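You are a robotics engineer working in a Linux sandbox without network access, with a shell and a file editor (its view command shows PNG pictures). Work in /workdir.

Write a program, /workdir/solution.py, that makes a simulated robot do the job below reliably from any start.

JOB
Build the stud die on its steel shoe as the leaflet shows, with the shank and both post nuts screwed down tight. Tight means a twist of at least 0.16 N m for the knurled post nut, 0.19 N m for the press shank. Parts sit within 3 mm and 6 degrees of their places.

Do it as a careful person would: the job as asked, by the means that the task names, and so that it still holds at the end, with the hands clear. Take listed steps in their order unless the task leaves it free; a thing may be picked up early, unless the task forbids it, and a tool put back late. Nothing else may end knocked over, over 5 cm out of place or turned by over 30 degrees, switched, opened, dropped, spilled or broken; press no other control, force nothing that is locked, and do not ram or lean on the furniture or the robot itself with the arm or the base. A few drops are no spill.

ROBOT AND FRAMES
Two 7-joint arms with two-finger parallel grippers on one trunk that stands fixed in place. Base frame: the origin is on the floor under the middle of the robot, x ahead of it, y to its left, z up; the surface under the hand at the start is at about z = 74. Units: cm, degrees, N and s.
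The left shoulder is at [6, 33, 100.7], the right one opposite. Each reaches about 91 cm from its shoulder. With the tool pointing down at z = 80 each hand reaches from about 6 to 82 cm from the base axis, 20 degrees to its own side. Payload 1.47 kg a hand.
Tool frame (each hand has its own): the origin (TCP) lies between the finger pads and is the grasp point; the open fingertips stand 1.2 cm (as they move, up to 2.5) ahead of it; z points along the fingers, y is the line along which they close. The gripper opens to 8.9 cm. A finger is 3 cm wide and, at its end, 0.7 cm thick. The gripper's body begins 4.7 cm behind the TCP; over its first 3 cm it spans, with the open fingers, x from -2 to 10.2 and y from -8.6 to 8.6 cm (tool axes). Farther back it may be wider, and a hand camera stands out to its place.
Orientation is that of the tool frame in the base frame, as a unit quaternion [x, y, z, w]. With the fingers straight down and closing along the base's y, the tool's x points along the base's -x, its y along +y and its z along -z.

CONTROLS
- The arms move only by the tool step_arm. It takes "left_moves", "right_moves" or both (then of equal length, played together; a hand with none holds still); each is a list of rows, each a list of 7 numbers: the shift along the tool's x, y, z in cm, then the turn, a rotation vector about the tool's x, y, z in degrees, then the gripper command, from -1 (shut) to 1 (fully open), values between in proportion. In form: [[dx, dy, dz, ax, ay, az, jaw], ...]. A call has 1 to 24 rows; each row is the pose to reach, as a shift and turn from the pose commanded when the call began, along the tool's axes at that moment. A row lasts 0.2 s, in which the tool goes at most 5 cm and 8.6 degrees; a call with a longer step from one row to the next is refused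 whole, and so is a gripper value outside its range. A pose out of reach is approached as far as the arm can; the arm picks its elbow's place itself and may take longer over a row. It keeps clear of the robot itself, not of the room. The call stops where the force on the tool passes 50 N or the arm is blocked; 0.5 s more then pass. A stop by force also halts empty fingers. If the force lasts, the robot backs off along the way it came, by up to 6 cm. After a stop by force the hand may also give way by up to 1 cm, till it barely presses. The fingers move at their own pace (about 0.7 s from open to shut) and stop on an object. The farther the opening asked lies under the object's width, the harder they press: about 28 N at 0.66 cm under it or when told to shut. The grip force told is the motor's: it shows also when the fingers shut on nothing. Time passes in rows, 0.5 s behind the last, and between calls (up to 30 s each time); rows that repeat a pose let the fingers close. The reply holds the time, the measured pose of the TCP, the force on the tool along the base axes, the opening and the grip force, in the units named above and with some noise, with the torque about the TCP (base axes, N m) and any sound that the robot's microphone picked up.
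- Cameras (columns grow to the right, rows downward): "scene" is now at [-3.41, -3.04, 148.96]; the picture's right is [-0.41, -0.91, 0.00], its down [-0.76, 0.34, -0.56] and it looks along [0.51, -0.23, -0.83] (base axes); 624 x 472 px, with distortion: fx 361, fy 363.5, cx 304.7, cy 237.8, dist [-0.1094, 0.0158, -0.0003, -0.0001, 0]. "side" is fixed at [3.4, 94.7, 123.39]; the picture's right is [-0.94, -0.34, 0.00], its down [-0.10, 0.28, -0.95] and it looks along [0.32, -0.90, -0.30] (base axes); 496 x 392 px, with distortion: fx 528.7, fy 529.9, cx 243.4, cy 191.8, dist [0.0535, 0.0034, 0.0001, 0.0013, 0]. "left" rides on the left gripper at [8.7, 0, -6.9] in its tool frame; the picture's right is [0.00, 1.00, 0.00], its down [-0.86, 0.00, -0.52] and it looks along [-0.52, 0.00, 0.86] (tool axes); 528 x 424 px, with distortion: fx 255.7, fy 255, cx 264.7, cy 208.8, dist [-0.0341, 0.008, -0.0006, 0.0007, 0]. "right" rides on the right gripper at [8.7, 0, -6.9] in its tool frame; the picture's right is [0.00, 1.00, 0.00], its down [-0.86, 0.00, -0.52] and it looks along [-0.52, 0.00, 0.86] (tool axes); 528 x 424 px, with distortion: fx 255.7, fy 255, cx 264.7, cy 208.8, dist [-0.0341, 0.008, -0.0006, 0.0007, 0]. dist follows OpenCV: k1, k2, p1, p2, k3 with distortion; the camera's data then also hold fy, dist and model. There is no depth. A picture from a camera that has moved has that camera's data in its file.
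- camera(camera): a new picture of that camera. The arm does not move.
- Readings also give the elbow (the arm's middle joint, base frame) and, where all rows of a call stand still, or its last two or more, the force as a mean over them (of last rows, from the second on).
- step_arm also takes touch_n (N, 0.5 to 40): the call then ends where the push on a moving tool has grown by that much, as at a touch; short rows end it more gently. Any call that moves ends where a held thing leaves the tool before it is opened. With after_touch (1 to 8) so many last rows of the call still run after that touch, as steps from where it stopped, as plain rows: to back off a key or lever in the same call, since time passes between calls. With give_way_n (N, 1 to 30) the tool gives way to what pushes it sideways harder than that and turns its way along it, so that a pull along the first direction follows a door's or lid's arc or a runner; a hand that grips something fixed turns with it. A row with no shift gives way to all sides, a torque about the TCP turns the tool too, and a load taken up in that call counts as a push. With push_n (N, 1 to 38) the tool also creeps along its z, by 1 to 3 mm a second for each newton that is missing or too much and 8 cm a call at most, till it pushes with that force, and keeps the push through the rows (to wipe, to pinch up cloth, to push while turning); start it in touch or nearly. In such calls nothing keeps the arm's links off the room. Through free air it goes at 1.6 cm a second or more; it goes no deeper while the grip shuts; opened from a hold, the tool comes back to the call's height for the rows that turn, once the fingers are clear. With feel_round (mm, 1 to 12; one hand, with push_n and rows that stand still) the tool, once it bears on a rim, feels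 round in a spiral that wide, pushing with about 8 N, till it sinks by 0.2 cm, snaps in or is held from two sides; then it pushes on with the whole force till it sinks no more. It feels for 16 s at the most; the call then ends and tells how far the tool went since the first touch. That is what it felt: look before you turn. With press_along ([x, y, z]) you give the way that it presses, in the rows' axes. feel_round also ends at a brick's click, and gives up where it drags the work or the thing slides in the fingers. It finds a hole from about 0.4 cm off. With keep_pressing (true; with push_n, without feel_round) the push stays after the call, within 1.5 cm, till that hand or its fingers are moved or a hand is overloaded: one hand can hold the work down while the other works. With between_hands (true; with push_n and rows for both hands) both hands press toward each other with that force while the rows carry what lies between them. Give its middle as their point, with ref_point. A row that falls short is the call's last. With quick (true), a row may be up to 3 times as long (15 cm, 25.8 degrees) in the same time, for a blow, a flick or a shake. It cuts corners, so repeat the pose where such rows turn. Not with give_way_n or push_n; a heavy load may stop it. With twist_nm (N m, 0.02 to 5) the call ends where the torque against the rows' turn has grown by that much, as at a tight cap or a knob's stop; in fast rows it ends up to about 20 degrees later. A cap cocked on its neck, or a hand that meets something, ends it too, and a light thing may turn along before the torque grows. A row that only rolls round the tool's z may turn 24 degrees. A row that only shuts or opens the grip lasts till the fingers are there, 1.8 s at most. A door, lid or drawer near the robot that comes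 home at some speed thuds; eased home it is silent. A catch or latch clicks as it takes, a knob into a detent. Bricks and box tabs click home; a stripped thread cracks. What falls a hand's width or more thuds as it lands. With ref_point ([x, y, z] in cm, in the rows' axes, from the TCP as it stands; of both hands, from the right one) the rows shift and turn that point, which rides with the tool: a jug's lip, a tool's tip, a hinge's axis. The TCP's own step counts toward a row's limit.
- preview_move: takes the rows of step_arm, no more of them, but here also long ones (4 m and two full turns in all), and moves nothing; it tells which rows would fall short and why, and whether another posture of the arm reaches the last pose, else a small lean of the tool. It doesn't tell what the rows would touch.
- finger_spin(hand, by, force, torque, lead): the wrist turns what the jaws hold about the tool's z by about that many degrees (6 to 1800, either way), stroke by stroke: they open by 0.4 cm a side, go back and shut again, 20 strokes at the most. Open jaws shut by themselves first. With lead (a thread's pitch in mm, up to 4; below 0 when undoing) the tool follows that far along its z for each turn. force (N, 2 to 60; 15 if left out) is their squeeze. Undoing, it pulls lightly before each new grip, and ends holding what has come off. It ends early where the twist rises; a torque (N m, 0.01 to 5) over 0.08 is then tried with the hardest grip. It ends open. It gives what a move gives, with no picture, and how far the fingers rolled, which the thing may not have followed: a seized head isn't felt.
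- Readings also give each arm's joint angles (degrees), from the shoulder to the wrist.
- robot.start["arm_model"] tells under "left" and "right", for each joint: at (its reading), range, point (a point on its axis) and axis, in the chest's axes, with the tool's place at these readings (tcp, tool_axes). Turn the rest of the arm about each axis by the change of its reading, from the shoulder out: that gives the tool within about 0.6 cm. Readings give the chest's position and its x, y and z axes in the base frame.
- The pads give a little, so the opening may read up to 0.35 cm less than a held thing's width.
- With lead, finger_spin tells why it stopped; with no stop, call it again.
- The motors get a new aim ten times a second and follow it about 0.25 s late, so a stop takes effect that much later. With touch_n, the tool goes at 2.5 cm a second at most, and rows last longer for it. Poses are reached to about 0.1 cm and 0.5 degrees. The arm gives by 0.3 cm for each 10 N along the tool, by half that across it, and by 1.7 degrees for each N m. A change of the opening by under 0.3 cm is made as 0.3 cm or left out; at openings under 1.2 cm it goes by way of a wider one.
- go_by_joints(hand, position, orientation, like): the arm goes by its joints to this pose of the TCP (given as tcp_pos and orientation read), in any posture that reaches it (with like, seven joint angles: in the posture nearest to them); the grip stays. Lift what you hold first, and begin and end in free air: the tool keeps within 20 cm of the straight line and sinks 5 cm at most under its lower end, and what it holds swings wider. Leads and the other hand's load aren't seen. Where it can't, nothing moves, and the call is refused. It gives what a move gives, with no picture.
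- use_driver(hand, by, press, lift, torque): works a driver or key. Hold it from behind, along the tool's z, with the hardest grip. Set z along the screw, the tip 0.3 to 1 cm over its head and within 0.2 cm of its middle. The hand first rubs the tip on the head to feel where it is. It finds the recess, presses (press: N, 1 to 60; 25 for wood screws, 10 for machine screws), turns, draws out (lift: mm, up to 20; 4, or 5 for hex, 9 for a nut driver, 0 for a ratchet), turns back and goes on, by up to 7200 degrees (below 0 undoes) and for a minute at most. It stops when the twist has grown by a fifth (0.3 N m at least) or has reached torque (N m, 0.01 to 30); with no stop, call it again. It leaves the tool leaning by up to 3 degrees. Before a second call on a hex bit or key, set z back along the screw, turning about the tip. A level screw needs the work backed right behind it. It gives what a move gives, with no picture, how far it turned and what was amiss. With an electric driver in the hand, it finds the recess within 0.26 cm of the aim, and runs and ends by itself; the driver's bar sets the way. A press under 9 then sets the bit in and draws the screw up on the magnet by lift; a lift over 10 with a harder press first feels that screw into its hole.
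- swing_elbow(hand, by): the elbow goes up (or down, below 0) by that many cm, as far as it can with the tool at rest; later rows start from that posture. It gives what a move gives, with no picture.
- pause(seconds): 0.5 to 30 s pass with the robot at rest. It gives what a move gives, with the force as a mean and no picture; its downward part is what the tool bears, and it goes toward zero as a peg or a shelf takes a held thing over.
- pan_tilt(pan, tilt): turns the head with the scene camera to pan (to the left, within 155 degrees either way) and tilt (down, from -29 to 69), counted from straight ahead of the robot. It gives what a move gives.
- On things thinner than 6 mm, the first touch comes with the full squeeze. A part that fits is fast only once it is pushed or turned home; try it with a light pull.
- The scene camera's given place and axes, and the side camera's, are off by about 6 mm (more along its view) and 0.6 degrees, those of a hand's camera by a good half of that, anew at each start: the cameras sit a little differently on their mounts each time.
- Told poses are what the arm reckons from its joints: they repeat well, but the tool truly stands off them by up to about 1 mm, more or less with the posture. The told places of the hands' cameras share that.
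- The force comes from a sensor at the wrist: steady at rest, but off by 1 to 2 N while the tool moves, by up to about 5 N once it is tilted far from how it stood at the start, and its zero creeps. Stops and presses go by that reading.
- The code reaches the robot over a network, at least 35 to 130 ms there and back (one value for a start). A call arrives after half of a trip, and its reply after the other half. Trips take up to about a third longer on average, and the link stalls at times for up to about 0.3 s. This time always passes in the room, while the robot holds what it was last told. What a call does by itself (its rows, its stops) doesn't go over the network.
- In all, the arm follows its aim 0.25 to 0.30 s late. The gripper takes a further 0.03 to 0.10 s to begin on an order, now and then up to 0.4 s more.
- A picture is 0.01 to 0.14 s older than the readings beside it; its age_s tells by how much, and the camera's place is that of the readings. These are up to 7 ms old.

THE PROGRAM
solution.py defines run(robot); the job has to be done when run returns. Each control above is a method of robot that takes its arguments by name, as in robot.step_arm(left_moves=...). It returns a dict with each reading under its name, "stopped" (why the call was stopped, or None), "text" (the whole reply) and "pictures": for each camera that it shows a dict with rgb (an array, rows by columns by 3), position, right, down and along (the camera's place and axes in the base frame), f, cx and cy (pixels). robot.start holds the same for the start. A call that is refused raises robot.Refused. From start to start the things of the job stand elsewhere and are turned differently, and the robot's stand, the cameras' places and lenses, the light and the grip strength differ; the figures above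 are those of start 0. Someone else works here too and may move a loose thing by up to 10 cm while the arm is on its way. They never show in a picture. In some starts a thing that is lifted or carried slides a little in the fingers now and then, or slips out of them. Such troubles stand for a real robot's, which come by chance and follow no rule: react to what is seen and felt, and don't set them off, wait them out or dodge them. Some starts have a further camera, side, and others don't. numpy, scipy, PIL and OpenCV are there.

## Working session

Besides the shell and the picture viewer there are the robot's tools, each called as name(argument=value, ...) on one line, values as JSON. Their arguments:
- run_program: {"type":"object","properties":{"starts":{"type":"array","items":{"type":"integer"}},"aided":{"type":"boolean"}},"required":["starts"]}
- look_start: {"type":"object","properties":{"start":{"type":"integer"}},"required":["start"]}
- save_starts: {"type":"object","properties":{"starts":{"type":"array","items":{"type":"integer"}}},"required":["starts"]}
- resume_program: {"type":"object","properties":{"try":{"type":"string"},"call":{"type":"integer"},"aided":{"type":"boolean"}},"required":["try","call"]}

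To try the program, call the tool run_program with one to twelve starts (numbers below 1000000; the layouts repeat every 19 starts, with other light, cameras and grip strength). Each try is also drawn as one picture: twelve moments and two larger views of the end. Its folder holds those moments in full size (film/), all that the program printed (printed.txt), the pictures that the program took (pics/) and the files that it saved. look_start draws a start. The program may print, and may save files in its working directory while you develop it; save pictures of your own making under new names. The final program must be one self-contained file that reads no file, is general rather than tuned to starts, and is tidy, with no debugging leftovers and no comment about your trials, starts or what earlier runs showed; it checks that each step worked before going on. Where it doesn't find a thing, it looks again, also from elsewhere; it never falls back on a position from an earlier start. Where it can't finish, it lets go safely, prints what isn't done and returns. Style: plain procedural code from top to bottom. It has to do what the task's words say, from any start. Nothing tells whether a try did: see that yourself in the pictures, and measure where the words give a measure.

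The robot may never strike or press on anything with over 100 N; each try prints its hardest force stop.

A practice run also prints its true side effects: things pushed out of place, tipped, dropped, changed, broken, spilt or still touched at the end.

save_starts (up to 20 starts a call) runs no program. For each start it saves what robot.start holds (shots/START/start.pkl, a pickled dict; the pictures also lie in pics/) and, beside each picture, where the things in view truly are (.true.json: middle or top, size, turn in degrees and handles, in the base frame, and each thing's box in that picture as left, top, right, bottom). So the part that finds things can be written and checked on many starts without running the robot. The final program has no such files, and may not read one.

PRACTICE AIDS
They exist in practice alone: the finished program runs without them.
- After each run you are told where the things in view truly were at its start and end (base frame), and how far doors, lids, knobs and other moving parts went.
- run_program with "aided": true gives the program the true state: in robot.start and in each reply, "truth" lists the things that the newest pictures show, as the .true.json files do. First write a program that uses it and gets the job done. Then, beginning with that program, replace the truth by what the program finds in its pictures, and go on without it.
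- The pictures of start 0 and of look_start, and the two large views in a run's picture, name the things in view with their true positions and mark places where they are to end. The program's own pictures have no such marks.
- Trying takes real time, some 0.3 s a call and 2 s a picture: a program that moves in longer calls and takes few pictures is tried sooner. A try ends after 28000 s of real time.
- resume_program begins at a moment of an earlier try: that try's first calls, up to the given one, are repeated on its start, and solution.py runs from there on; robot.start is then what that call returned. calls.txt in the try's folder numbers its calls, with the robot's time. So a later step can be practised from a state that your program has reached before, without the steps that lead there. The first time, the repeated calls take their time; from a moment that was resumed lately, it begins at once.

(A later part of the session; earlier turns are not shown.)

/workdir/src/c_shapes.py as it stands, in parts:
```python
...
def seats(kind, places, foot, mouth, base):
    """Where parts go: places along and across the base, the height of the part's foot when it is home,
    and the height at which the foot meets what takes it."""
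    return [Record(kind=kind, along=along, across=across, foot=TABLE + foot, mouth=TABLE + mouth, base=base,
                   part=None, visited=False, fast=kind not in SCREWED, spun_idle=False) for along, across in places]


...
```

```bash
cd /workdir; dmesg 2>/dev/null | tail -5; cat /sys/fs/cgroup/memory.events 2>/dev/null; cat /sys/fs/cgroup/memory.max /sys/fs/cgroup/memory.peak 2>/dev/null; free -m; df -h /workdir | tail -1; ls -la runs/026_start1*/log.pkl | awk '{print $5/1e6, $9}'; cat rp.py lv.py
```

```text
               total        used        free      shared  buff/cache   available
Mem:            3984         363        3523          13         341        3621
Swap:              0           0           0
/dev/vda        252G   13G   69G  16% /
72.1338 runs/026_start110/log.pkl
292.41 runs/026_start111/log.pkl
86.6727 runs/026_start112/log.pkl
135.746 runs/026_start113/log.pkl
124.254 runs/026_start114/log.pkl
100.533 runs/026_start115/log.pkl
92.4248 runs/026_start116/log.pkl
77.2761 runs/026_start117/log.pkl
90.7455 runs/026_start118/log.pkl
128.243 runs/026_start119/log.pkl
93.6513 runs/026_start120/log.pkl
"""replay a run offline with the code that ran it (or current die.py)"""
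import sys,rec,io,contextlib,importlib.util,glob,numpy as np
def replay(run,quiet=True,code=None):
    d=glob.glob(f'runs/{run}*')[0]
    import die
    if not code:
        import types; die=types.ModuleType('old'); exec(open(d+'/code.txt').read(),die.__dict__)
    die.VIEWS=[]
    with contextlib.redirect_stdout(io.StringIO() if quiet else sys.stdout):
        try: die.run(rec.Tape(None,d+'/log.pkl'))
        except (rec.End,Exception) as e: err=repr(e)
        else: err=None
    print('replay',run,err); return die.JOB,die.VIEWS
"""views of a run without replaying the program: lv.views(run, calls)"""
import pickle,numpy as np,types,rec,die
from dv import *
class Run:
    def __init__(s,run):
        s.log=pickle.load(open(f'runs/{run}/log.pkl','rb')); s.out=open(f'runs/{run}/out.txt').read().split('\n')
        s.job=Record(mount={},wood={h:np.log([.7,.5,.3]) for h in HANDS},shoe_for={})
        for h in HANDS:
            n=np.array([l for l in s.out if l.startswith('cal '+h)][-1].split('[')[1].split(']')[0].split(),float)
            s.job.mount[h]=n[:6]; s.job.shoe_for[h]=Record(position=at_height(n[6:8],TABLE),yaw=n[11])
        s.shoe=s.job.shoe_for['right']; s.cams=[n for n,c in enumerate(s.log) if c[0]=='camera']
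    def reading(s,n):
        while s.log[n][0]=='camera' or isinstance(s.log[n][2],str): n-=1
        return s.log[n][2]
    def pose(s,n):
        h=s.log[n][1]['camera']; r=s.reading(n); return h,np.array(r[h+'_tcp_pos']),attitude(Rotation.from_quat(r[h+'_orientation']).as_matrix())
    def view(s,n):
        s.job.reading=s.reading(n); s.job.robot=types.SimpleNamespace(camera=lambda camera:rec.unpack(s.log[n][2]))
        v=die.look(s.job,s.log[n][1]['camera']); v.call=n; t=s.log[n][2].get('truth',[]); v.truth=t.get('things',[]) if isinstance(t,dict) else t
        return v
    def sweeps(s):
        S=[n for n in s.cams if abs(s.pose(n)[1][2]-105)<0.5 and abs(s.pose(n)[2][1]-20)<1.5]
        return [S[i:i+8] for i in range(0,len(S),8)]
def job_of(R,done=0):
    """a job as after the survey, with the first seats filled"""
    import io,contextlib
    j=Record(**vars(R.job)); j.seats=leaflet_steps(); j.parts=[]; j.held=None; j.shoe=R.shoe; j.die_views,j.struck_off,j.tried,j.letdowns=[],[],[],[]
    V=[R.view(n) for n in R.sweeps()[0]]
    with contextlib.redirect_stdout(io.StringIO()): survey(j,V)
    for seat in j.seats[:done]:
        seat.part=at_home(j,seat,'right'); j.parts.pop([p.kind for p in j.parts].index(seat.kind))
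    return j
```

```bash
cd /workdir; cat src/a_base.py
```

```text
"""Builds the stud die on its shoe, step by step as the leaflet shows.

The hand cameras are first calibrated on the shoe's pockets and on their own
fingers, and the table is surveyed. Each part is then looked at from close by,
gripped, measured in the fingers against its seat, lowered by touch and checked.
Lengths are in cm and angles in degrees. A tool pose is a position, a yaw (at 0
the camera is on the robot's side) and a tilt (above 0 the camera's side is up).
"""
from contextlib import suppress
from itertools import islice, product
from types import SimpleNamespace as Record

import cv2
import numpy as np
from scipy.ndimage import maximum_filter1d
from scipy.optimize import least_squares
from scipy.spatial.transform import Rotation

TABLE = 74.0
HANDS = ("right", "left")
CHEST = np.array([0.0, 0.0, 100.7])
SHOULDER = {"right": np.array([6.0, -33.0, 100.7]), "left": np.array([6.0, 33.0, 100.7])}
MIRROR = {"right": 1, "left": -1}
OPEN = 8.88
HIGH = 105.0
UP = np.array([0.0, 0.0, 1.0])
CAMERA_AT = np.array([8.664, 0.0, -6.923])
CAMERA_AXES = np.array([[0.0, 1.0, 0.0], [-0.85591, 0.0, -0.51713], [-0.51713, 0.0, 0.85591]])


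class Trouble(Exception):
    """A step did not go as it should."""


class OutOfReach(Trouble):
    """The arm fell short of a pose."""


class Hopeless(Exception):
    """The job cannot be finished."""


# ---------------------------------------------------------------- geometry

def wrap(angle):
    return (angle + 180.0) % 360.0 - 180.0


def turned(vector):
    """The rotation matrix of a rotation vector."""
    return cv2.Rodrigues(np.radians(np.asarray(vector, float)))[0]


def heading(angle):
    return np.array([np.cos(np.radians(angle)), np.sin(np.radians(angle)), 0.0])


def at_height(point, z):
    return np.array([point[0], point[1], z], float)


def distance(a, b):
    """The distance between two points as seen from above."""
    return float(np.hypot(a[0] - b[0], a[1] - b[1]))


def bearing(hand, point):
    return np.degrees(np.arctan2(point[1] - SHOULDER[hand][1], point[0] - SHOULDER[hand][0]))


def tool_axes(yaw, tilt):
    return turned([0, 0, yaw]) @ turned([0, tilt, 0]) @ np.diag([-1.0, 1.0, -1.0])


def wrist_turn(hand, point, yaw):
    """How far the last joint stands from its middle with the tool at this yaw."""
    return wrap(bearing(hand, point) - yaw - 180.0)


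def fingertip(opening):
    """How far the fingertips stand ahead of the TCP."""
    return np.sqrt(5.5 ** 2 - (opening / 2 - 0.9) ** 2) - 2.97


def reaches(hand, position, yaw, tilt):
    """Whether the arm gets its wrist to where this tool pose needs it."""
    along = tool_axes(yaw, tilt)[:, 2]
    flange = position - 26.9 * along - SHOULDER[hand]
    across = flange - (flange @ along) * along
    return 15.0 < np.linalg.norm(flange - 7.6 * across / np.linalg.norm(across)) < 64.0


def within_reach(hand, position, turn, tilt):
    """The nearest position on the way to the shoulder that the tool reaches, and the yaw there."""
    yaw = bearing(hand, position) - 180.0 - turn
    position = np.array(position, float)
    while distance(position, SHOULDER[hand]) > 30 and not reaches(hand, position, yaw, tilt):
        position -= heading(bearing(hand, position))
    return position, yaw


def arm_at(model, angles):
    """The tool's position and axes, and the joints' points and axes, at these joint angles."""
    turn, shift, points, axes = np.eye(3), CHEST, [], []
    for point, axis, change in zip(model["point"], model["axis"], angles - model["at"]):
        points.append(turn @ point + shift)
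        axes.append(turn @ axis)
        step = turned(change * axes[-1])
        turn, shift = step @ turn, step @ (shift - points[-1]) + points[-1]
    return turn @ model["tcp"] + shift, turn @ np.transpose(model["tool_axes"]), np.array(points), np.array(axes)


def box_points(x, y, z, spacing=0.4):
    """Points all over the faces of a box given by its three ranges."""
    ticks = [np.linspace(low, high, int(np.ceil((high - low) / spacing)) + 1) for low, high in (x, y, z)]
    points = np.stack(np.meshgrid(*ticks, indexing="ij"), -1)
    outer = np.ones(points.shape[:3], bool)
    outer[1:-1, 1:-1, 1:-1] = False
    return points[outer]


def box_round(shape, margin=0.0, spacing=99.0):
    """Points on the box that holds a shape which stands at the origin; by default just its corners."""
    x, y = shape.length / 2 + margin, shape.width / 2 + margin
    return box_points((-x, x), (-y, y), (0, shape.height + margin), spacing)


def finger_boxes(opening):
    """Boxes in the tool frame that hold the fingers and their links."""
    tip, half = fingertip(opening), opening / 2
    boxes = []
    for wide, thick, z in ((1.6, 0.7, (tip - 1.0, tip)), (1.6, 1.35, (tip - 3.2, tip - 1.0)),
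                           (1.7, 2.4, (tip - 4.6, tip - 3.2)), (1.7, 3.3, (tip - 5.6, tip - 4.6)),
                           (2.0, min(5.0, 8.7 - half), (-8.5, tip - 5.6))):
        boxes += [((-wide, wide), (half, half + thick), z), ((-wide, wide), (-half - thick, -half), z)]
    return boxes


# ------------------------------------------------------------------ motion

def tcp(job, hand):
    return np.array(job.reading[hand + "_tcp_pos"], float)


def read_pose(job, hand):
    return tcp(job, hand), Rotation.from_quat(job.reading[hand + "_orientation"]).as_matrix()


def attitude(axes):
    """The yaw and tilt of a tool's axes."""
    yaw = np.degrees(np.arctan2(-axes[0, 1], axes[1, 1]))
    return yaw, np.degrees(np.arctan2(-axes[:, 2] @ heading(yaw), -axes[2, 2]))


def opening_of(job, hand):
    return job.reading[hand + "_grip_width"]


def command(job, control, **arguments):
    """Works one of the robot's controls and keeps its readings."""
    try:
        job.reading = getattr(job.robot, control)(**arguments)
    except job.robot.Refused as refusal:
        raise Trouble("%s was refused: %s" % (control, refusal)) from None


def follow(job, hand, poses, **options):
    """Plays (position, axes) poses as rows; tells whether a touch or a force stopped them.

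    Rows count from the pose last commanded, which is reckoned in job.aim and drawn toward the readings.
    """
    jaw, (origin, axes) = float(np.clip(job.opening[hand] / (OPEN / 2) - 1, -1, 1)), job.aim[hand]
    turn = Rotation.from_matrix(axes.T @ poses[0][1]).as_rotvec(degrees=True)
    poses = [(origin, axes @ turned(share * turn)) for share in np.linspace(0, 1, int(np.linalg.norm(turn) / 8.5) + 2)[1:-1]] + poses
    for first in range(0, len(poses), 24):
        batch, (origin, axes) = poses[first:first + 24], job.aim[hand]
        rows = [[*(axes.T @ (position - origin)).tolist(),
                 *Rotation.from_matrix(axes.T @ aim).as_rotvec(degrees=True).tolist(), jaw] for position, aim in batch]
        command(job, "step_arm", **{hand + "_moves": rows}, **options)
        job.aim[hand] = read_pose(job, hand)
        if "left the tool" in job.reading["text"]:
            job.held = None
            raise Trouble("the part slipped out of the fingers")
        if "out of reach" in job.reading["text"]:
            raise OutOfReach("the %s arm fell short" % hand)
        job.aim[hand] = batch[-1]
        if job.reading["stopped"]:
            position, axes = min(batch, key=lambda pose: np.linalg.norm(pose[0] - tcp(job, hand)))
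            job.aim[hand] = at_height(position, tcp(job, hand)[2]), axes
            break
    (position, axes), (seen_position, seen_axes) = job.aim[hand], read_pose(job, hand)
    shift, turn = seen_position - position, Rotation.from_matrix(axes.T @ seen_axes).as_rotvec(degrees=True)
    if np.linalg.norm(shift) > 0.3 or np.linalg.norm(turn) > 1.2:
        job.aim[hand] = seen_position, seen_axes
    elif "touch_n" not in options:
        job.aim[hand] = position + 0.35 * shift, axes @ turned(0.25 * turn)
    return bool(job.reading["stopped"])


def stances_between(hand, start, goal, stride):
    """Stances, each a (position, turn, tilt), on the line from one to another and near enough together to be rows."""
    yaws = [bearing(hand, position) - 180.0 - turn for position, turn, _ in (start, goal)]
    count = int(max(1, np.ceil(np.linalg.norm(goal[0] - start[0]) / stride),
                    np.ceil(np.hypot(yaws[1] - yaws[0], goal[2] - start[2]) / 8.0)))
    return [(position, bearing(hand, position) - 180.0 - yaw, tilt) for position, yaw, tilt in
            zip(*(np.linspace(first, last, count + 1)[1:] for first, last in ((start[0], goal[0]), yaws, (start[2], goal[2]))))]


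def pose_of(hand, position, turn, tilt):
    return position, tool_axes(bearing(hand, position) - 180.0 - turn, tilt)


def poses_through(hand, corners, stride=4.8):
    """The (position, axes) poses along straight lines from stance to stance."""
    return [pose_of(hand, *between) for first, second in zip(corners, corners[1:])
            for between in stances_between(hand, first, second, stride)]


def straight_path(job, hand, position, yaw, tilt, stride=4.5):
    return poses_through(hand, [stance(job, hand), (np.array(position, float), wrist_turn(hand, position, yaw), tilt)], stride)


def stance(job, hand):
    """The tool's present (position, turn, tilt)."""
    position, (yaw, tilt) = job.aim[hand][0], attitude(job.aim[hand][1])
    last_joint = job.reading[hand + "_joint angles"][6] * MIRROR[hand]
    return position, last_joint + wrap(wrist_turn(hand, position, yaw) - last_joint), tilt


def pass_through(job, hand, poses):
    """Plays poses that lie in free air, and lets the tool come to rest at the last."""
    if follow(job, hand, poses + poses[-1:] * 2):
        raise Trouble("the %s arm was stopped on its way: %s" % (hand, job.reading["stopped"]))


def glide(job, hand, position, yaw, tilt, stride=4.5):
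    """Moves the tool in a straight line through free air."""
    pass_through(job, hand, straight_path(job, hand, position, yaw, tilt, stride))


def unfold(job, hand, position, turn, tilt):
    """Goes by the joints to a stance in free air, or as near as it can be reached, with the elbow above the arm's line."""
    position, yaw = within_reach(hand, position, turn, tilt)
    wrist = position - 26.9 * tool_axes(yaw, tilt)[:, 2]
    command(job, "go_by_joints", hand=hand, position=position.tolist(),
            orientation=Rotation.from_matrix(tool_axes(yaw, tilt)).as_quat().tolist(),
            like=[float(MIRROR[hand] * bearing(hand, wrist)), -10, 0, 115, 0, 65, float(MIRROR[hand] * turn)])
    job.aim[hand] = read_pose(job, hand)


def rise(job, hand, z):
    """Takes the tool up to a height, or as far as the arm gets; it draws back only where the reach asks for that."""
    position, turn, tilt = stance(job, hand)
    if position[2] < z - 0.5:
        heights = np.linspace(position[2], z, int((z - position[2]) / 4.0) + 2)[1:]
        corners = [(within_reach(hand, at_height(position, height), turn, tilt)[0], turn, tilt) for height in heights]
        with suppress(OutOfReach):
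            pass_through(job, hand, poses_through(hand, [(position, turn, tilt)] + corners))


def winds_up(job, hand, poses):
    """Whether following these poses would twist the arm toward a joint's end or swing its elbow toward the wall."""
    angles = np.array(job.reading[hand + "_joint angles"], float)
    for position, axes in poses:
        for _ in range(3):
            now, now_axes, points, joint_axes = arm_at(job.robot.start["arm_model"][hand], angles)
            error = np.concatenate([(position - now) / 100, Rotation.from_matrix(axes @ now_axes.T).as_rotvec()])
            rates = np.vstack([np.cross(joint_axes, (now - points) / 100).T, joint_axes.T])
            angles = angles + np.degrees(rates.T @ np.linalg.solve(rates @ rates.T + 1e-6 * np.eye(6), error))
        if (np.abs(angles[::2]) > (150, 150, 150, 173)).any() or points[3, 1] < job.wall + 15.0:
            return True
    return abs(angles[2]) > (115 if job.held else 65)
```

```bash
cd /workdir; cat src/b_see.py src/c_shapes.py
```

```text
# ------------------------------------------------------------------ seeing

def look(job, hand):
    """A picture from a hand's camera, freed of distortion, with its colours set against the wood's."""
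    picture = job.robot.camera(camera=hand)["pictures"][hand]
    lens = np.array([[picture["f"], 0, picture["cx"]], [0, picture["fy"], picture["cy"]], [0, 0, 1]], float)
    rows, columns = picture["rgb"].shape[:2]
    maps = cv2.initUndistortRectifyMap(lens, np.array(picture["dist"], float), None, lens, (columns, rows), cv2.CV_32F)
    image = cv2.GaussianBlur(cv2.remap(picture["rgb"].astype(np.float32) / 255, *maps, cv2.INTER_CUBIC), (0, 0), 0.7)
    seen_axes = np.array([picture["right"], picture["down"], picture["along"]], float)
    view = Record(hand=hand, lens=lens, image=image, mount=job.mount[hand], position=tcp(job, hand),
                  axes=Rotation.from_matrix(seen_axes.T @ CAMERA_AXES).as_matrix())

    free = np.zeros((rows, columns), np.uint8)
    free[3:rows - 34, 3:-3] = 1
    for x, y, z in finger_boxes(opening_of(job, hand)):
        corners = box_points((x[0] - 0.1, x[1] + 0.1), (y[0] - 0.1, y[1] + 0.1), z, 9) @ view.axes.T + view.position
        cv2.fillConvexPoly(free, cv2.convexHull(project(view, corners).astype(np.int32)), 0)
    view.free = free

    logs = np.log(np.maximum(image, 0) + 0.03)
    warmth, redness = logs[..., 0] - logs[..., 2], logs[..., 0] - logs[..., 1]
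    wood = (free > 0) & (warmth > 0.45) & (redness > 0.2 * warmth) & (redness < 0.55 * warmth)
    if wood.mean() > 0.04:
        job.wood[hand] = np.median(logs[wood], 0)
    pixels = np.stack([*np.meshgrid(np.arange(columns), np.arange(rows)), np.ones((rows, columns))], -1)
    rays = pixels @ np.linalg.inv(lens).T @ seen_axes
    steepness = np.clip(-rays[..., 2] / np.linalg.norm(rays, axis=2), 0, 1)
    view.layers = np.dstack([logs - job.wood[hand], free * steepness ** 4]).astype(np.float32)
    globals().get("VIEWS", []).append(view)  # DEV
    return view


def camera_matrix(view, mount=None):
    """The 3 x 4 projection of a view; mount is the camera's shift and turn on the gripper."""
    mount = view.mount if mount is None else mount
    axes = CAMERA_AXES @ turned(mount[3:]).T @ view.axes.T
    return view.lens @ np.column_stack([axes, -axes @ (view.position + view.axes @ (CAMERA_AT + mount[:3]))])


def project(view, points, mount=None):
    matrix = camera_matrix(view, mount)
    scaled = points @ matrix[:, :3].T + matrix[:, 3]
    return scaled[:, :2] / np.maximum(scaled[:, 2:], 1e-3)


def blank_out(views, points):
    """Has views disregard what lies behind the convex hull of some points."""
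    for view in views:
        ahead = points[points @ camera_matrix(view)[2, :3] + camera_matrix(view)[2, 3] > 1.0]
        if len(ahead):
            cv2.fillConvexPoly(view.free, cv2.convexHull(project(view, ahead).astype(np.int32)), 0)
            view.layers[..., 3] *= view.free


def from_above(view, z, corner, size, cell):
    """A view's colours and weights on a level grid at height z; columns run along x, rows along y."""
    grid = np.array([[cell, 0, corner[0]], [0, cell, corner[1]], [0, 0, z], [0, 0, 1]])
    return cv2.warpPerspective(view.layers, camera_matrix(view) @ grid, size,
                               flags=cv2.INTER_LINEAR | cv2.WARP_INVERSE_MAP)


def likeness(colours, tint):
    """How much colours, given as logarithms against the wood's, look like a named tint: 0 to 1."""
    light = colours.mean(-1)
    cool, red = colours[..., 2] - colours[..., 0], colours[..., 0] - colours[..., 1]
    if tint == "wood":
        margin = np.minimum(np.minimum((0.24 - np.abs(cool)) / 0.1, (0.13 - np.abs(red)) / 0.06), (light + 0.8) / 0.2)
    elif tint == "steel":
        margin = np.minimum((cool - 0.15) / 0.2, (1.2 - cool) / 0.2)
    elif tint == "dark":
        margin = np.minimum((-0.25 - light) / 0.3, (1.2 - cool) / 0.2)
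    elif tint == "blue":
        margin = (cool - 0.9) / 0.3
    elif tint == "red":
        margin = (red - 0.25) / 0.2
    else:
        margin = np.minimum((0.05 - cool) / 0.15 + np.maximum(light, 0) / 0.15, (0.15 - red) / 0.1)
    return np.clip(margin, 0, 1)


def evidence(views, z, corner, size, cell, tint):
    """Edge directions (as doubled angles) and a tint's likeness at height z, as a mean over views."""
    total, weight = np.zeros((size[1], size[0], 3), np.float32), np.full((size[1], size[0], 1), 0.02, np.float32)
    for view in views:
        patch = from_above(view, z, corner, size, cell)
        share = cv2.erode(patch[..., 3], np.ones((3, 3)))[..., None]
        if share.any():
            height = view.position[2] + 8.0 - z
            dx, dy = (cv2.Sobel(patch, -1, *order, scale=height / (2040 * cell))[..., :3] for order in ((1, 0), (0, 1)))
            xx, yy, xy = (dx * dx).sum(2), (dy * dy).sum(2), (dx * dy).sum(2)
            strength = xx + yy + 0.05 ** 2
            total += share * np.dstack([(xx - yy) / strength, 2 * xy / strength, likeness(patch[..., :3], tint)])
            weight += share
    return total / weight


def ring(x, y, z, radius, count=None):
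    """Edge samples of a level circle: rows of a point and a tangent."""
    angles = np.linspace(0, 2 * np.pi, count or int(16 + 12 * radius), endpoint=False)
    cos, sin, flat = np.cos(angles), np.sin(angles), np.zeros(len(angles))
    return np.column_stack([x + radius * cos, y + radius * sin, z + flat, -sin, cos, flat])


def segment(start, end, count):
    start, end = np.array(start, float), np.array(end, float)
    return np.column_stack([np.linspace(start, end, count), np.tile((end - start) / np.linalg.norm(end - start), (count, 1))])


def outline(length, width, z, inset=0.5):
    """Edge samples of a level rectangle that is long along x, without its corners."""
    x, y = length / 2, width / 2
    sides = [segment((inset - x, sign * y, z), (x - inset, sign * y, z), int(2 * length)) for sign in (1, -1)]
    ends = [segment((sign * x, inset - y, z), (sign * x, y - inset, z), int(4 * width)) for sign in (1, -1)]
    return np.vstack(sides + ends)


def placed(edges, position, axes):
    return np.column_stack([edges[:, :3] @ axes.T + position, edges[:, 3:] @ axes.T])


def search(views, shape, centre, span, floor=TABLE, yaws=None, cell=None, count=1):
    """The best places of a shape that rests on a floor, within span of centre: records, best first."""
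    yaws, cell = shape.yaws if yaws is None else yaws, cell or shape.cell
    margin = int(np.linalg.norm(np.vstack([shape.edges, shape.around])[:, :2], axis=1).max() / cell) + 2
    half = np.ceil(np.broadcast_to(span, 2) / cell).astype(int)
    corner = np.array(centre[:2]) - (half + margin) * cell
    size = tuple(int(value) for value in 2 * (half + margin) + 1)
    field = evidence(views, floor + shape.edges[0, 2], corner, size, cell, shape.tint)
    scores = []
    for yaw in yaws:
        template = np.zeros((2 * margin + 1, 2 * margin + 1, 3), np.float32)
        edges, face, around = (placed(samples, 0, turned([0, 0, yaw])) for samples in (shape.edges, shape.face, shape.around))
        doubled = -(edges[:, 3] + 1j * edges[:, 4]) ** 2 * 0.7 / len(edges)
        for samples, channel, value in ((edges, 0, doubled.real), (edges, 1, doubled.imag), (face, 2, 0.3 / len(face)),
                                        (around, 2, -0.4 / max(len(around), 1))):
            column, row = (np.round(samples[:, :2] / cell).astype(int) + margin).T
            np.add.at(template, (row, column, channel), value)
        scores.append(cv2.matchTemplate(field, template, cv2.TM_CCORR))
    best, best_yaw = np.max(scores, 0), np.argmax(scores, 0)
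    found = []
    for _ in range(count):
        row, column = np.unravel_index(best.argmax(), best.shape)
        found.append(Record(score=float(best[row, column]), yaw=float(yaws[best_yaw[row, column]]),
                            position=at_height(corner + (np.array([column, row]) + margin) * cell, floor)))
        cv2.circle(best, (int(column), int(row)), int(2.0 / cell), -1.0, -1)
    return found


def nearest_edges(view, pixels, normals, reach, polarity):
    """The strongest edge within reach of each pixel along its normal, and whether there is one.

    Where polarity is not 0 it tells whether the picture has to get brighter or darker along the normal.
    """
    steps = np.arange(-reach - 1, reach + 1.01, 0.25)
    lines = pixels[:, None] + steps[None, :, None] * normals[:, None]
    tangents = (normals @ [[0, 1], [-1, 0]])[:, None]
    profiles = sum(cv2.remap(view.image, (lines + side * tangents).astype(np.float32), None, cv2.INTER_CUBIC)
                   for side in (-1, 0, 1)) / 3
    slopes = profiles[:, 4:] - profiles[:, :-4]
    strength = np.linalg.norm(slopes, axis=2) * (np.reshape(polarity, (-1, 1)) * slopes.sum(2) >= 0)
    peak, each = np.clip(strength.argmax(1), 2, strength.shape[1] - 3), np.arange(len(pixels))
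    before, top, after = (strength[each, peak + shift] for shift in (-2, 0, 2))
    offsets = steps[2:-2][peak] + 0.25 * (before - after) / np.minimum(before - 2 * top + after, -1e-9)
    return pixels + offsets[:, None] * normals, (top > before) & (top > after) & (top > 0.012)


def fit_edges(views, model, guess, spread, reaches=(3, 2, 1.5), polarity=0, on_fingers=False):
    """Fits a model's numbers to the edges in views; gives them and the share of its edges that is seen.

    model(numbers, view) gives the edge samples and the camera's mount; spread is how far each
    number is expected to lie from its guess.
    """
    guess, spread = np.array(guess, float), np.array(spread, float)

    def misses(change):
        parts = []
        for view, (edge, normal, good) in zip(views, sightings):
            edges, mount = model(guess + change * spread, view)
            parts.append(((project(view, edges[good, :3], mount) - edge[good]) * normal[good]).sum(1))
        return np.concatenate(parts)

    def costs(change):
        errors = misses(change)
        return np.concatenate([np.sign(errors) * scale * np.sqrt(np.log1p((errors / scale) ** 2)), 0.7 * change])

    change = np.zeros(len(guess))
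    for reach in reaches:
        sightings, visible, scale = [], 0, max(0.3, reach / 4)
        for view in views:
            edges, mount = model(guess + change * spread, view)
            pixels = project(view, edges[:, :3], mount)
            normal = (project(view, edges[:, :3] + 0.01 * edges[:, 3:], mount) - pixels) @ [[0, -1], [1, 0]]
            normal /= np.linalg.norm(normal, axis=1, keepdims=True) + 1e-12
            edge, good = nearest_edges(view, pixels, normal, reach, polarity)
            clipped = np.clip(pixels, 0, np.array(view.free.shape[::-1]) - 1)
            column, row = clipped.astype(int).T
            inside = (clipped == pixels).all(1) if on_fingers else view.free[row, column] > 0
            sightings.append((edge, normal, good & inside))
            visible += inside.sum()
        change = least_squares(costs, change, method="lm", diff_step=None, max_nfev=60 * len(guess)).x
    return guess + change * spread, float((np.abs(misses(change)) < 0.8).sum() / max(visible, 10))


# ---------------------------------------------------------------- the parts

NOTHING = np.zeros((0, 6))


def flat(length, width, height, tint, depth=None, holes=()):
    """A block that is long along x; depth is how far below its top the fingertips go."""
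    return Record(edges=np.vstack([outline(length, width, height), *holes]), face=outline(length - 1.0, width - 1.0, height),
                  around=NOTHING, foot=NOTHING, round=False, length=length, width=width, height=height, tint=tint,
                  depth=depth, clear=1.2, cell=0.2, yaws=np.arange(0, 180, 3.0))


def upright(width, height, tint, depth, rims, foot, clear=1.3):
    """A round part that stands on end; rims and foot are the (radius, height) of its top's edges and its lowest edge.

    It counts as seen where its score and the share of its edges that is seen add up to clear.
    """
    outer, inner = rims[0][0], rims[-1][0]
    face = [(outer + inner) / 2] if len(rims) > 1 else [0.3 * outer, 0.55 * outer, 0.8 * outer]
    return Record(edges=np.vstack([ring(0, 0, z, radius) for radius, z in rims]), foot=ring(0, 0, foot[1], foot[0], 96)[34:63],
                  face=np.vstack([ring(0, 0, height, radius) for radius in face]), around=NOTHING, clear=clear,
                  round=True, length=width, width=width, height=height, tint=tint, depth=depth, cell=0.1, yaws=(0.0,))


def on_its_side(shape, lanes, steps=(), grooves=(), slope=0.0, clear=0.4):
    """A round part that lies with its top toward x and raised by slope.

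    lanes tell where its outline, gleams and shades run along it, in radii from its axis; a mirroring
    part shows no outline. steps are the (radius, end) of its narrower lengths from the foot on, and
    grooves the places of lines across it. From a score of clear on, it counts as seen.
    """
    half, (radii, ends) = shape.height / 2, zip(*steps, (shape.width / 2, shape.height))
    height, breadth, margin = (1.0, 0.8, 0.45) if 1 in lanes else (1.8, 0.45, 1.1)
    z = height * np.mean(radii)

    def along(share, beyond, inset):
        return [segment((start + inset - half, y, z), (end - inset - half, y, z), int(5 * (end - start)))
                for radius, start, end in zip(radii, (0, *ends), ends) for y in (share * radius + beyond) * np.array([1, -1])]

    def across(x, share):
        radius = radii[0 if x < 0 else -1]
        return segment((x, -share * radius, z), (x, share * radius, z), int(10 * radius))

    edges = [line for lane in lanes for line in along(lane, 0, 0.3)] + [across(x, breadth) for x in (-half, half, *grooves)]
    around = along(1, margin, 0.1) + [across(sign * (half + margin + 0.2), 1) for sign in (1, -1)]
    return Record(edges=np.vstack(edges), face=np.vstack(along(0.35, 0, 0.4)), around=np.vstack(around), round=False,
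                  length=shape.height, width=shape.width, height=shape.width, tint=shape.tint, slope=slope, clear=clear,
                  cell=0.15, yaws=np.arange(0, 360 if steps else 180, 10.0))


POCKETS = np.vstack([ring(0, 0, 2.39, 2.25)] + [ring(x, 0, 2.39, 1.305) for x in (4.6, -4.6)]
                    + [ring(x, y, 2.39, 0.685) for x in (3.8, -3.8) for y in (3.1, -3.1)])
SHOE = flat(22.6, 10.5, 2.4, "steel", holes=[POCKETS])
RACK = flat(16.0, 7.0, 1.8, "dark")
LEAFLET = Record(edges=segment((-21, 0, 0), (21, 0, 0), 100), tint="steel", around=NOTHING, cell=0.2, yaws=np.arange(-130, -50, 1.0),
                 face=np.vstack([segment((-21, y, 0), (21, y, 0), 100) for y in (0.4, 0.8)]))
SHAPES = {
    "punch plate": flat(21.6, 5.4, 1.3, "steel", 1.05, [ring(side * x, 0, 1.3, radius) for side in (1, -1)
                                                        for x, radius in ((8.8, 0.88), (4.6, 0.756), (2.5, 0.545))]),
    "keeper plate": flat(12.4, 4.4, 1.0, "red", 0.8, [ring(x, 0, 1.0, 0.54) for x in (-2.5, 0, 2.5)]),
    "die spring": upright(3.15, 4.5, "blue", 1.8, [(1.576, 4.46), (0.864, 4.46)], (1.575, 0.08)),
    "bronze pilot": upright(4.3, 3.2, "gold", 1.6, [(1.85, 3.2)], (2.15, 0.13)),
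    "post nut": upright(2.75, 1.2, "steel", 1.0, [(1.35, 1.24), (0.52, 1.19)], (1.375, 0.06)),
    "stop collar": upright(3.0, 2.5, "dark", 1.3, [(1.496, 2.44), (0.943, 2.5)], (1.5, 0.06)),
    "anvil": upright(2.4, 2.6, "steel", 1.0, [(1.1, 2.6), (0.54, 2.42)], (1.2, 0.05)),
    "shank": upright(2.5, 4.15, "steel", 1.6, [(1.1, 4.15)], (1.25, 0.05)),
    "headed dowel": upright(1.6, 4.2, "gold", 1.0, [(0.72, 4.2)], (0.5, 0.25), 1.1),
    "nest pin": upright(1.2, 3.4, "steel", 1.1, [(0.5, 3.2)], (0.6, 0.1), 0.95),
    "punch": upright(2.16, 4.9, "dark", 0.85, [(1.055, 4.9)], (0.45, 0.1), 1.1),
}
LYING = {kind: on_its_side(SHAPES[kind], **looks) for kind, looks in {
    "die spring": dict(lanes=(1,)), "bronze pilot": dict(lanes=(0.25,), clear=0.33), "stop collar": dict(lanes=(0.25,)),
    "anvil": dict(lanes=(0.4, 0.85)), "shank": dict(lanes=(0.4, 0.85), grooves=(-0.25, 0.25)),
    "nest pin": dict(lanes=(0.5, 0.7)), "headed dowel": dict(lanes=(1,), steps=[(0.5, 3.0)], slope=6.0),
    "punch": dict(lanes=(1,), steps=[(0.47, 1.1), (0.7, 3.9)], slope=8.0), "post nut": dict(lanes=(0.3, 0.6), clear=0.5)}.items()}
INVERTED = {
    "bronze pilot": upright(4.3, 3.2, "gold", 1.6, [(2.04, 3.17)], (1.9, 0.05)),
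    "shank": upright(2.5, 4.15, "steel", 1.6, [(1.245, 4.145), (0.548, 4.085)], (1.25, 0.05)),
    "nest pin": upright(1.2, 3.4, "steel", 1.1, [(0.55, 3.4)], (0.6, 0.3), 0.95),
    "headed dowel": upright(1.0, 4.2, "gold", 1.2, [(0.45, 4.2)], (0.8, 0.05), 1.0),
    "punch": upright(1.4, 4.9, "dark", 1.8, [(0.45, 4.9)], (1.08, 0.05), 1.0),
    "post nut": SHAPES["post nut"],
}
POSTURES = {"standing": SHAPES, "inverted": INVERTED, "lying": LYING}
HEADED = ("headed dowel", "punch")
RACKED = ("headed dowel", "nest pin", "punch")
SCREWED = ("shank", "post nut")
POST_TOP = 14.45
STUD_TOP = 4.3
FINGER_EDGES = np.vstack([samples * [1, side, 1, side, 1, side] for side in (1, -1) for samples in (
    segment((1.593, 4.95, 0.95), (1.593, 4.65, 0.95), 5), segment((0.9, 4.4, 0.99), (-1.2, 4.4, 0.99), 12),
    segment((-1.5, 4.452, 0.55), (-1.5, 4.452, -2.45), 20), segment((1.5, 5.212, -0.1), (1.5, 5.212, 0.75), 8),
    segment((1.5, 5.318, -2.25), (1.5, 5.3, -0.55), 14))])


def seats(kind, places, foot, mouth, base):
    """Where parts go: places along and across the base, the height of the part's foot when it is home,
    and the height at which the foot meets what takes it."""
    return [Record(kind=kind, along=along, across=across, foot=TABLE + foot, mouth=TABLE + mouth, base=base,
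                   part=None, visited=False, fast=kind not in SCREWED, spun_idle=False) for along, across in places]


def leaflet_steps():
    posts = [(8.8, 0), (-8.8, 0)]
    return (seats("anvil", [(4.6, 0), (-4.6, 0)], 1.3, 2.5, "pockets") + seats("bronze pilot", [(0, 0)], 1.3, 2.5, "pockets")
            + seats("nest pin", [(3.8, 3.1), (3.8, -3.1), (-3.8, 3.1), (-3.8, -3.1)], 1.3, 2.5, "pockets")
            + seats("stop collar", posts, 2.5, POST_TOP, "posts") + seats("die spring", posts, 5.0, POST_TOP, "posts")
            + seats("punch plate", [(0, 0)], 9.5, POST_TOP, "posts")
            + seats("punch", [(4.6, 0), (-4.6, 0)], 6.9, 10.8, "punch plate")
            + seats("keeper plate", [(0, 0)], 11.8, 13.8, "punch plate")
            + seats("headed dowel", [(2.5, 0), (-2.5, 0)], 9.8, 12.8, "keeper plate")
            + seats("shank", [(0, 0)], 12.7, 13.7, "keeper plate") + seats("post nut", posts, 13.3, POST_TOP, "posts"))


def own_point(thing, along, across, z):
    """A point given along and across a thing, at height z."""
    return at_height(thing.position + along * heading(thing.yaw) + across * heading(thing.yaw + 90), z)


def covers(thing, length, width, point):
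    """Whether a point lies in a rectangle round a thing."""
    offset = point - thing.position
    return abs(offset @ heading(thing.yaw)) < length / 2 and abs(offset @ heading(thing.yaw + 90)) < width / 2


def loose(kind, found, posture="standing", **states):
    """The record of a part that was found, or put, in a posture.

    looks is its shape as it is seen, and shape as it is gripped. A stray part has been moved, a perched one is stuck
    above its seat, and an askew one is in no sure posture. An unsettled one needs another look, and one that is not
    read may have its top and foot the other way round.
    """
    lying, inverted = posture == "lying", posture == "inverted"
    part = Record(kind=kind, position=found.position, yaw=found.yaw, score=found.score, lying=lying, inverted=inverted,
                  looks=POSTURES[posture][kind], shape=INVERTED[kind] if inverted else SHAPES[kind], turn=180.0 * inverted,
                  stray=False, perched=False, askew=False, unsettled=False, read=not lying or kind in HEADED)
    vars(part).update(states, origin=part)
    return part


def variant(part, **changes):
    """A part's record with some changes, which still has that part as its origin."""
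    return Record(**{**vars(part), **changes})
```

```bash
cd /workdir; grep -n "INJECT\|GAVE\|^post nut\|^shank" runs/026_start111/out.txt | head -30; python3 - <<'E'
L=open('/workdir/runs/026_start111/out.txt').read().split('\n')
i=[n for n,l in enumerate(L) if l.startswith('post nut')]
for l in L[i[0]:i[0]+45]: print(l[:210])
E
```

```text
9:INJECT anvil [49.73, -5.86, 93.94] 0.0
40:INJECT anvil [49.82, -14.11, 91.24] 0.0
128:INJECT die spring [53.18, -30.61, 86.09] 0.0
147:INJECT die spring [50.01, -18.79, 93.75] 0.0
155:INJECT punch plate [41.91, -13.14, 89.29] 0.0
210:shank 1576.5 call 708
222:INJECT shank [50.01, -9.94, 94.79] 0.0
251:post nut 2041.3 call 822
255:INJECT post nut [51.32, -8.88, 95.0] 0.0
412:post nut 3793.4 call 1465
690:GAVE UP post nut the post nut could not be fitted ; looking again {}
post nut 2041.3 call 822
  sight post nut right 0 0.0 180 0.0 0.95 1.0 [-0.01 -0.16] -0.0
  down [-0.01  0.04 -0.03] None
  grip 2.66 [ 0.01 -0.    2.74] [0.5, -0.1, 0.5] [-1.3, 23.1, 2.7, 123.3, -2.0, 33.6, 2.8]
INJECT post nut [51.32, -8.88, 95.0] 0.0
the part slipped out of the fingers; looking again
TROUBLE at call 835 2077.7 [51.32 -8.88 95.  ] 0.0
  inspect post nut 0.29 0.31 [0.16 0.1  0.08] -89.9
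  again [('nut', 97, 97)]
  leads ['post nut'] [([53.6, -18.6], 0.38), ([55.4, -31.8], 0.0), ([49.5, 44.0], 0.0), ([56.2, 27.2], 0.2), ([56.2, 23.0], 0.19), ([37.2, -20.0], 0.17)]
  appraise post nut lying askew [ 53.44 -19.08  77.  ] 10 0.32 0 [0.4, 0.4, 0.32]
IDENT ? | post nut | 876 | [53.59, -18.63, 74.0] | 0 | {}
  appraise post nut lying askew [ 56.43 -29.83  74.  ] 0 0.03 0 [0.03, 0.03, 0.03]
IDENT ? | post nut | 882 | [55.38, -31.78, 74.0] | 0 | {}
  appraise post nut standing askew [49.45 43.96 74.6 ] 0 0.7 0.59 [0.7, 0.7, 0.3]
IDENT ? | post nut | 890 | [49.49, 43.97, 74.0] | 0 | {}
  appraise post nut standing askew [56.38 27.47 74.6 ] 0 0.5 0.19 [0.5, 0.5, 0.3]
IDENT ? | post nut | 897 | [56.19, 27.17, 74.0] | 0 | {}
  appraise post nut standing askew [55.82 22.75 74.6 ] 0 0.5 0.18 [0.5, 0.5, 0.26]
IDENT ? | post nut | 903 | [56.19, 22.97, 74.0] | 0 | {}
  appraise post nut lying askew [ 36.89 -20.78  74.  ] 170 0.03 0 [0.04, 0.04, 0.04]
IDENT ? | post nut | 912 | [37.19, -20.03, 74.0] | 0 | {}
the post nut cannot be reached; looking again
TROUBLE at call 912 2260.9 [ 37.19 -20.07  86.  ] 8.89
  inspect post nut 0.28 0.26 [ 0.11 -0.1  -0.03] -89.9
  again [('nut', 97, 97)]
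  leads ['post nut'] [([53.6, -18.6], 0.38), ([53.4, -19.1], 0.0), ([55.4, -31.8], 0.0), ([49.5, 44.0], 0.0), ([56.2, 27.2], 0.2), ([37.2, -20.2], 0.18), ([56.2, 23.0], 0.18)]
  appraise post nut lying askew [ 53.29 -19.08  77.  ] 0 0.31 0 [0.4, 0.4, 0.33]
IDENT ? | post nut | 952 | [53.59, -18.63, 74.0] | 0 | {}
  appraise post nut lying askew [ 56.28 -30.73  74.  ] 60 0.03 0 [0.04, 0.04, 0.03]
IDENT ? | post nut | 958 | [55.38, -31.78, 74.0] | 0 | {}
  unfold left [-79.1, 11.3, 66.1, 130.2, -14.5, 46.0, 10.9] [49. 44. 86.] -276 0
  appraise post nut standing askew [49.45 43.97 74.6 ] 0 0.69 0.55 [0.69, 0.69, 0.3]
IDENT ? | post nut | 968 | [49.49, 43.97, 74.0] | 0 | {}
  appraise post nut standing askew [56.41 26.61 74.6 ] 0 0.51 0.16 [0.51, 0.51, 0.32]
IDENT ? | post nut | 975 | [56.19, 27.17, 74.0] | 0 | {}
  appraise post nut lying askew [ 37.19 -20.38  74.  ] 170 0.03 0 [0.04, 0.04, 0.04]
IDENT ? | post nut | 984 | [37.19, -20.23, 74.0] | 0 | {}
  appraise post nut standing askew [56.39 22.88 74.3 ] 0 0.49 0.15 [0.49, 0.49, 0.25]
IDENT ? | post nut | 992 | [56.19, 22.97, 74.0] | 0 | {}
the post nut cannot be reached; looking again
TROUBLE at call 992 2467.8 [56.2  23.02 87.77] 8.86
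  inspect post nut 0.26 0.27 [-0.17  0.05  0.28] -90.0
  unfold right [83.1, 8.3, -58.6, 109.4, 7.9, 66.4, -6.1] [ 50. -10.  98.] -262 0
  again [('nut', 97, 97)]
```

```bash
cd /workdir; cat t35.py; python3 t35.py "[('026_start111',876,(53.5,-18.8,77)),('026_start119',815,(50.8,-14,77)),('026_start113',356,(52.3,-24.7,77)),('026_start114',201,(62.8,-22.5,74.6))]" 7
```

```text
# crops of the last three views of identify calls: list of (run, call, point)
import sys,lv
from dv import *
cases=eval(sys.argv[1]); half=int(sys.argv[2]); ims=[];L=[]; Rs={}
for run,call,p in cases:
    if run not in Rs: Rs.clear(); Rs[run]=lv.Run(run)
    R=Rs[run]
    for n in [n for n in R.cams if n<=call][-3:]:
        ims.append(show(R.view(n),centre=p,half=half,S=100/half)); L.append(run[-3:]+':'+str(n))
tile(ims,6,labels=L)
```

```bash
cd /workdir; python3 t35.py "[('026_start111',876,(53.5,-18.8,77)),('026_start119',815,(50.8,-14,77)),('026_start113',356,(52.3,-24.7,77)),('026_start114',201,(62.8,-22.5,74.6))]" 90; ls -la tmp/m.png; cat dv.py | head -40
```

```text
-rw-r--r-- 1 agent agent 665047 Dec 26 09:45 tmp/m.png
import pickle,numpy as np,cv2
from die import *
np.set_printoptions(suppress=True,linewidth=200,precision=3)
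def J(s): return pickle.load(open(f'tmp/job{s}.pkl','rb'))
def show(view,edges=None,box=None,S=3,mount=None,centre=None,half=60):
    im=(np.clip(view.image*1.25,0,1)**0.65*255).astype(np.uint8)[:,:,::-1]
    if centre is not None:
        u=project(view,np.array([centre],float))[0].astype(int); box=(u[0]-half,u[1]-half,u[0]+half,u[1]+half)
    x0,y0,x1,y1=box or (0,0,528,424)
    im=cv2.warpAffine(np.ascontiguousarray(im),np.array([[S,0,(.5-x0)*S-.5],[0,S,(.5-y0)*S-.5]]),(int((x1-x0)*S),int((y1-y0)*S)),flags=cv2.INTER_CUBIC)
    if edges is not None:
        for u in project(view,edges[:,:3],mount):
            if np.abs(u).max()<3000: cv2.circle(im,tuple(np.round((u-[x0,y0]+.5)*S-.5).astype(int).tolist()),1,(0,255,0),-1)
    return im
def tile(ims,cols,out='tmp/m.png',labels=None):
    h=max(i.shape[0] for i in ims); w=max(i.shape[1] for i in ims); M=np.zeros(((len(ims)+cols-1)//cols*h,cols*w,3),np.uint8)
    for k,i in enumerate(ims):
        M[k//cols*h:k//cols*h+i.shape[0],k%cols*w:k%cols*w+i.shape[1]]=i
        if labels: cv2.putText(M,str(labels[k]),(k%cols*w+3,k//cols*h+12),0,0.42,(0,255,255),1)
    cv2.imwrite(out,M)
```

View /workdir/tmp/m.png

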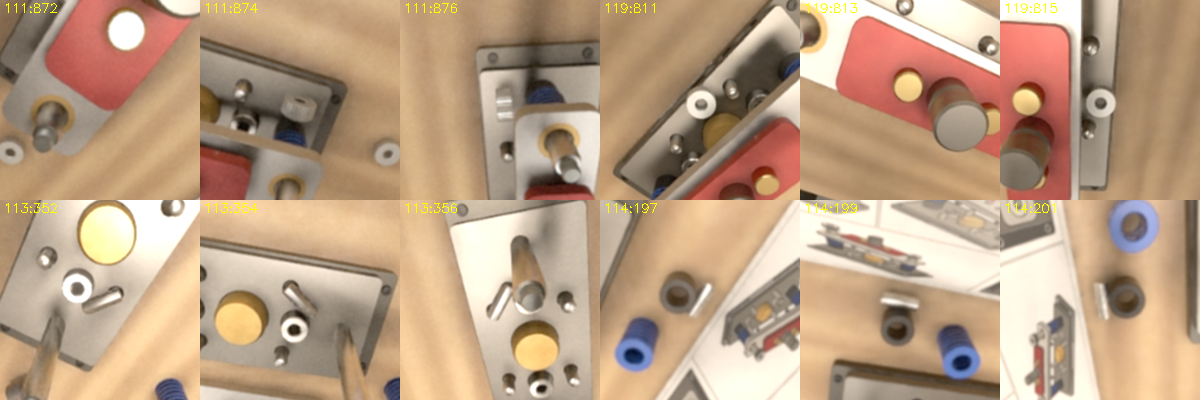

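```bash
cd /workdir; cat > t41.py <<'E'
import glob,re,collections
nat=collections.Counter(); inj=collections.Counter(); seats=collections.Counter(); runs=0; per=[]
for d in sorted(glob.glob('runs/0[12][0-9]_*')):
    if d.split('/')[1][:3] not in ('019','021','023','024','026'): continue
    try: L=open(d+'/out.txt').read().split('\n')
    except: continue
    runs+=1; kind=None; prev=''; n=[]; k=0
    for l in L:
        m=re.match(r'^([a-z ]+) [\d.]+ call \d+',l)
        if m: kind=m.group(1); seats[kind]+=1; k+=1
        if l.startswith('INJECT'): inj[kind]+=1
        if 'slipped out' in l and not prev.startswith('INJECT'): nat[kind]+=1; n.append(f'{kind.split()[-1]}#{k}')
        prev=l
    per.append((d[5:],n))
print(runs); 
for k in seats: print(k,seats[k],'natural',nat[k],'injected',inj[k])
print([p for p in per if p[1]])
E
python3 t41.py
```

```text
54
anvil 102 natural 10 injected 15
bronze pilot 47 natural 4 injected 12
nest pin 182 natural 6 injected 27
stop collar 88 natural 1 injected 12
die spring 88 natural 1 injected 11
punch plate 44 natural 1 injected 11
punch 86 natural 0 injected 15
keeper plate 41 natural 2 injected 3
headed dowel 80 natural 1 injected 7
shank 39 natural 11 injected 12
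post nut 76 natural 1 injected 12
[('021_start78', ['anvil#1']), ('021_start79', ['anvil#1']), ('021_start81', ['anvil#2']), ('021_start82', ['pilot#3', 'shank#18', 'shank#18']), ('021_start84', ['anvil#1', 'anvil#1']), ('023_start100', ['dowel#16', 'shank#18']), ('023_start90', ['anvil#1', 'anvil#1', 'anvil#2', 'shank#18']), ('023_start91', ['shank#18']), ('023_start94', ['anvil#1']), ('023_start98', ['pin#5']), ('024_start104', ['pin#6']), ('024_start105', ['anvil#1', 'spring#10', 'shank#18']), ('024_start107', ['pin#6']), ('024_start108', ['pilot#3', 'pilot#3', 'pin#7', 'collar#8', 'plate#15', 'shank#18']), ('026_start110', ['shank#18']), ('026_start115', ['shank#18', 'shank#18']), ('026_start116', ['pin#7', 'pin#7', 'shank#18']), ('026_start118', ['plate#12', 'plate#15']), ('026_start119', ['nut#20']), ('026_start121', ['pilot#3'])]
```

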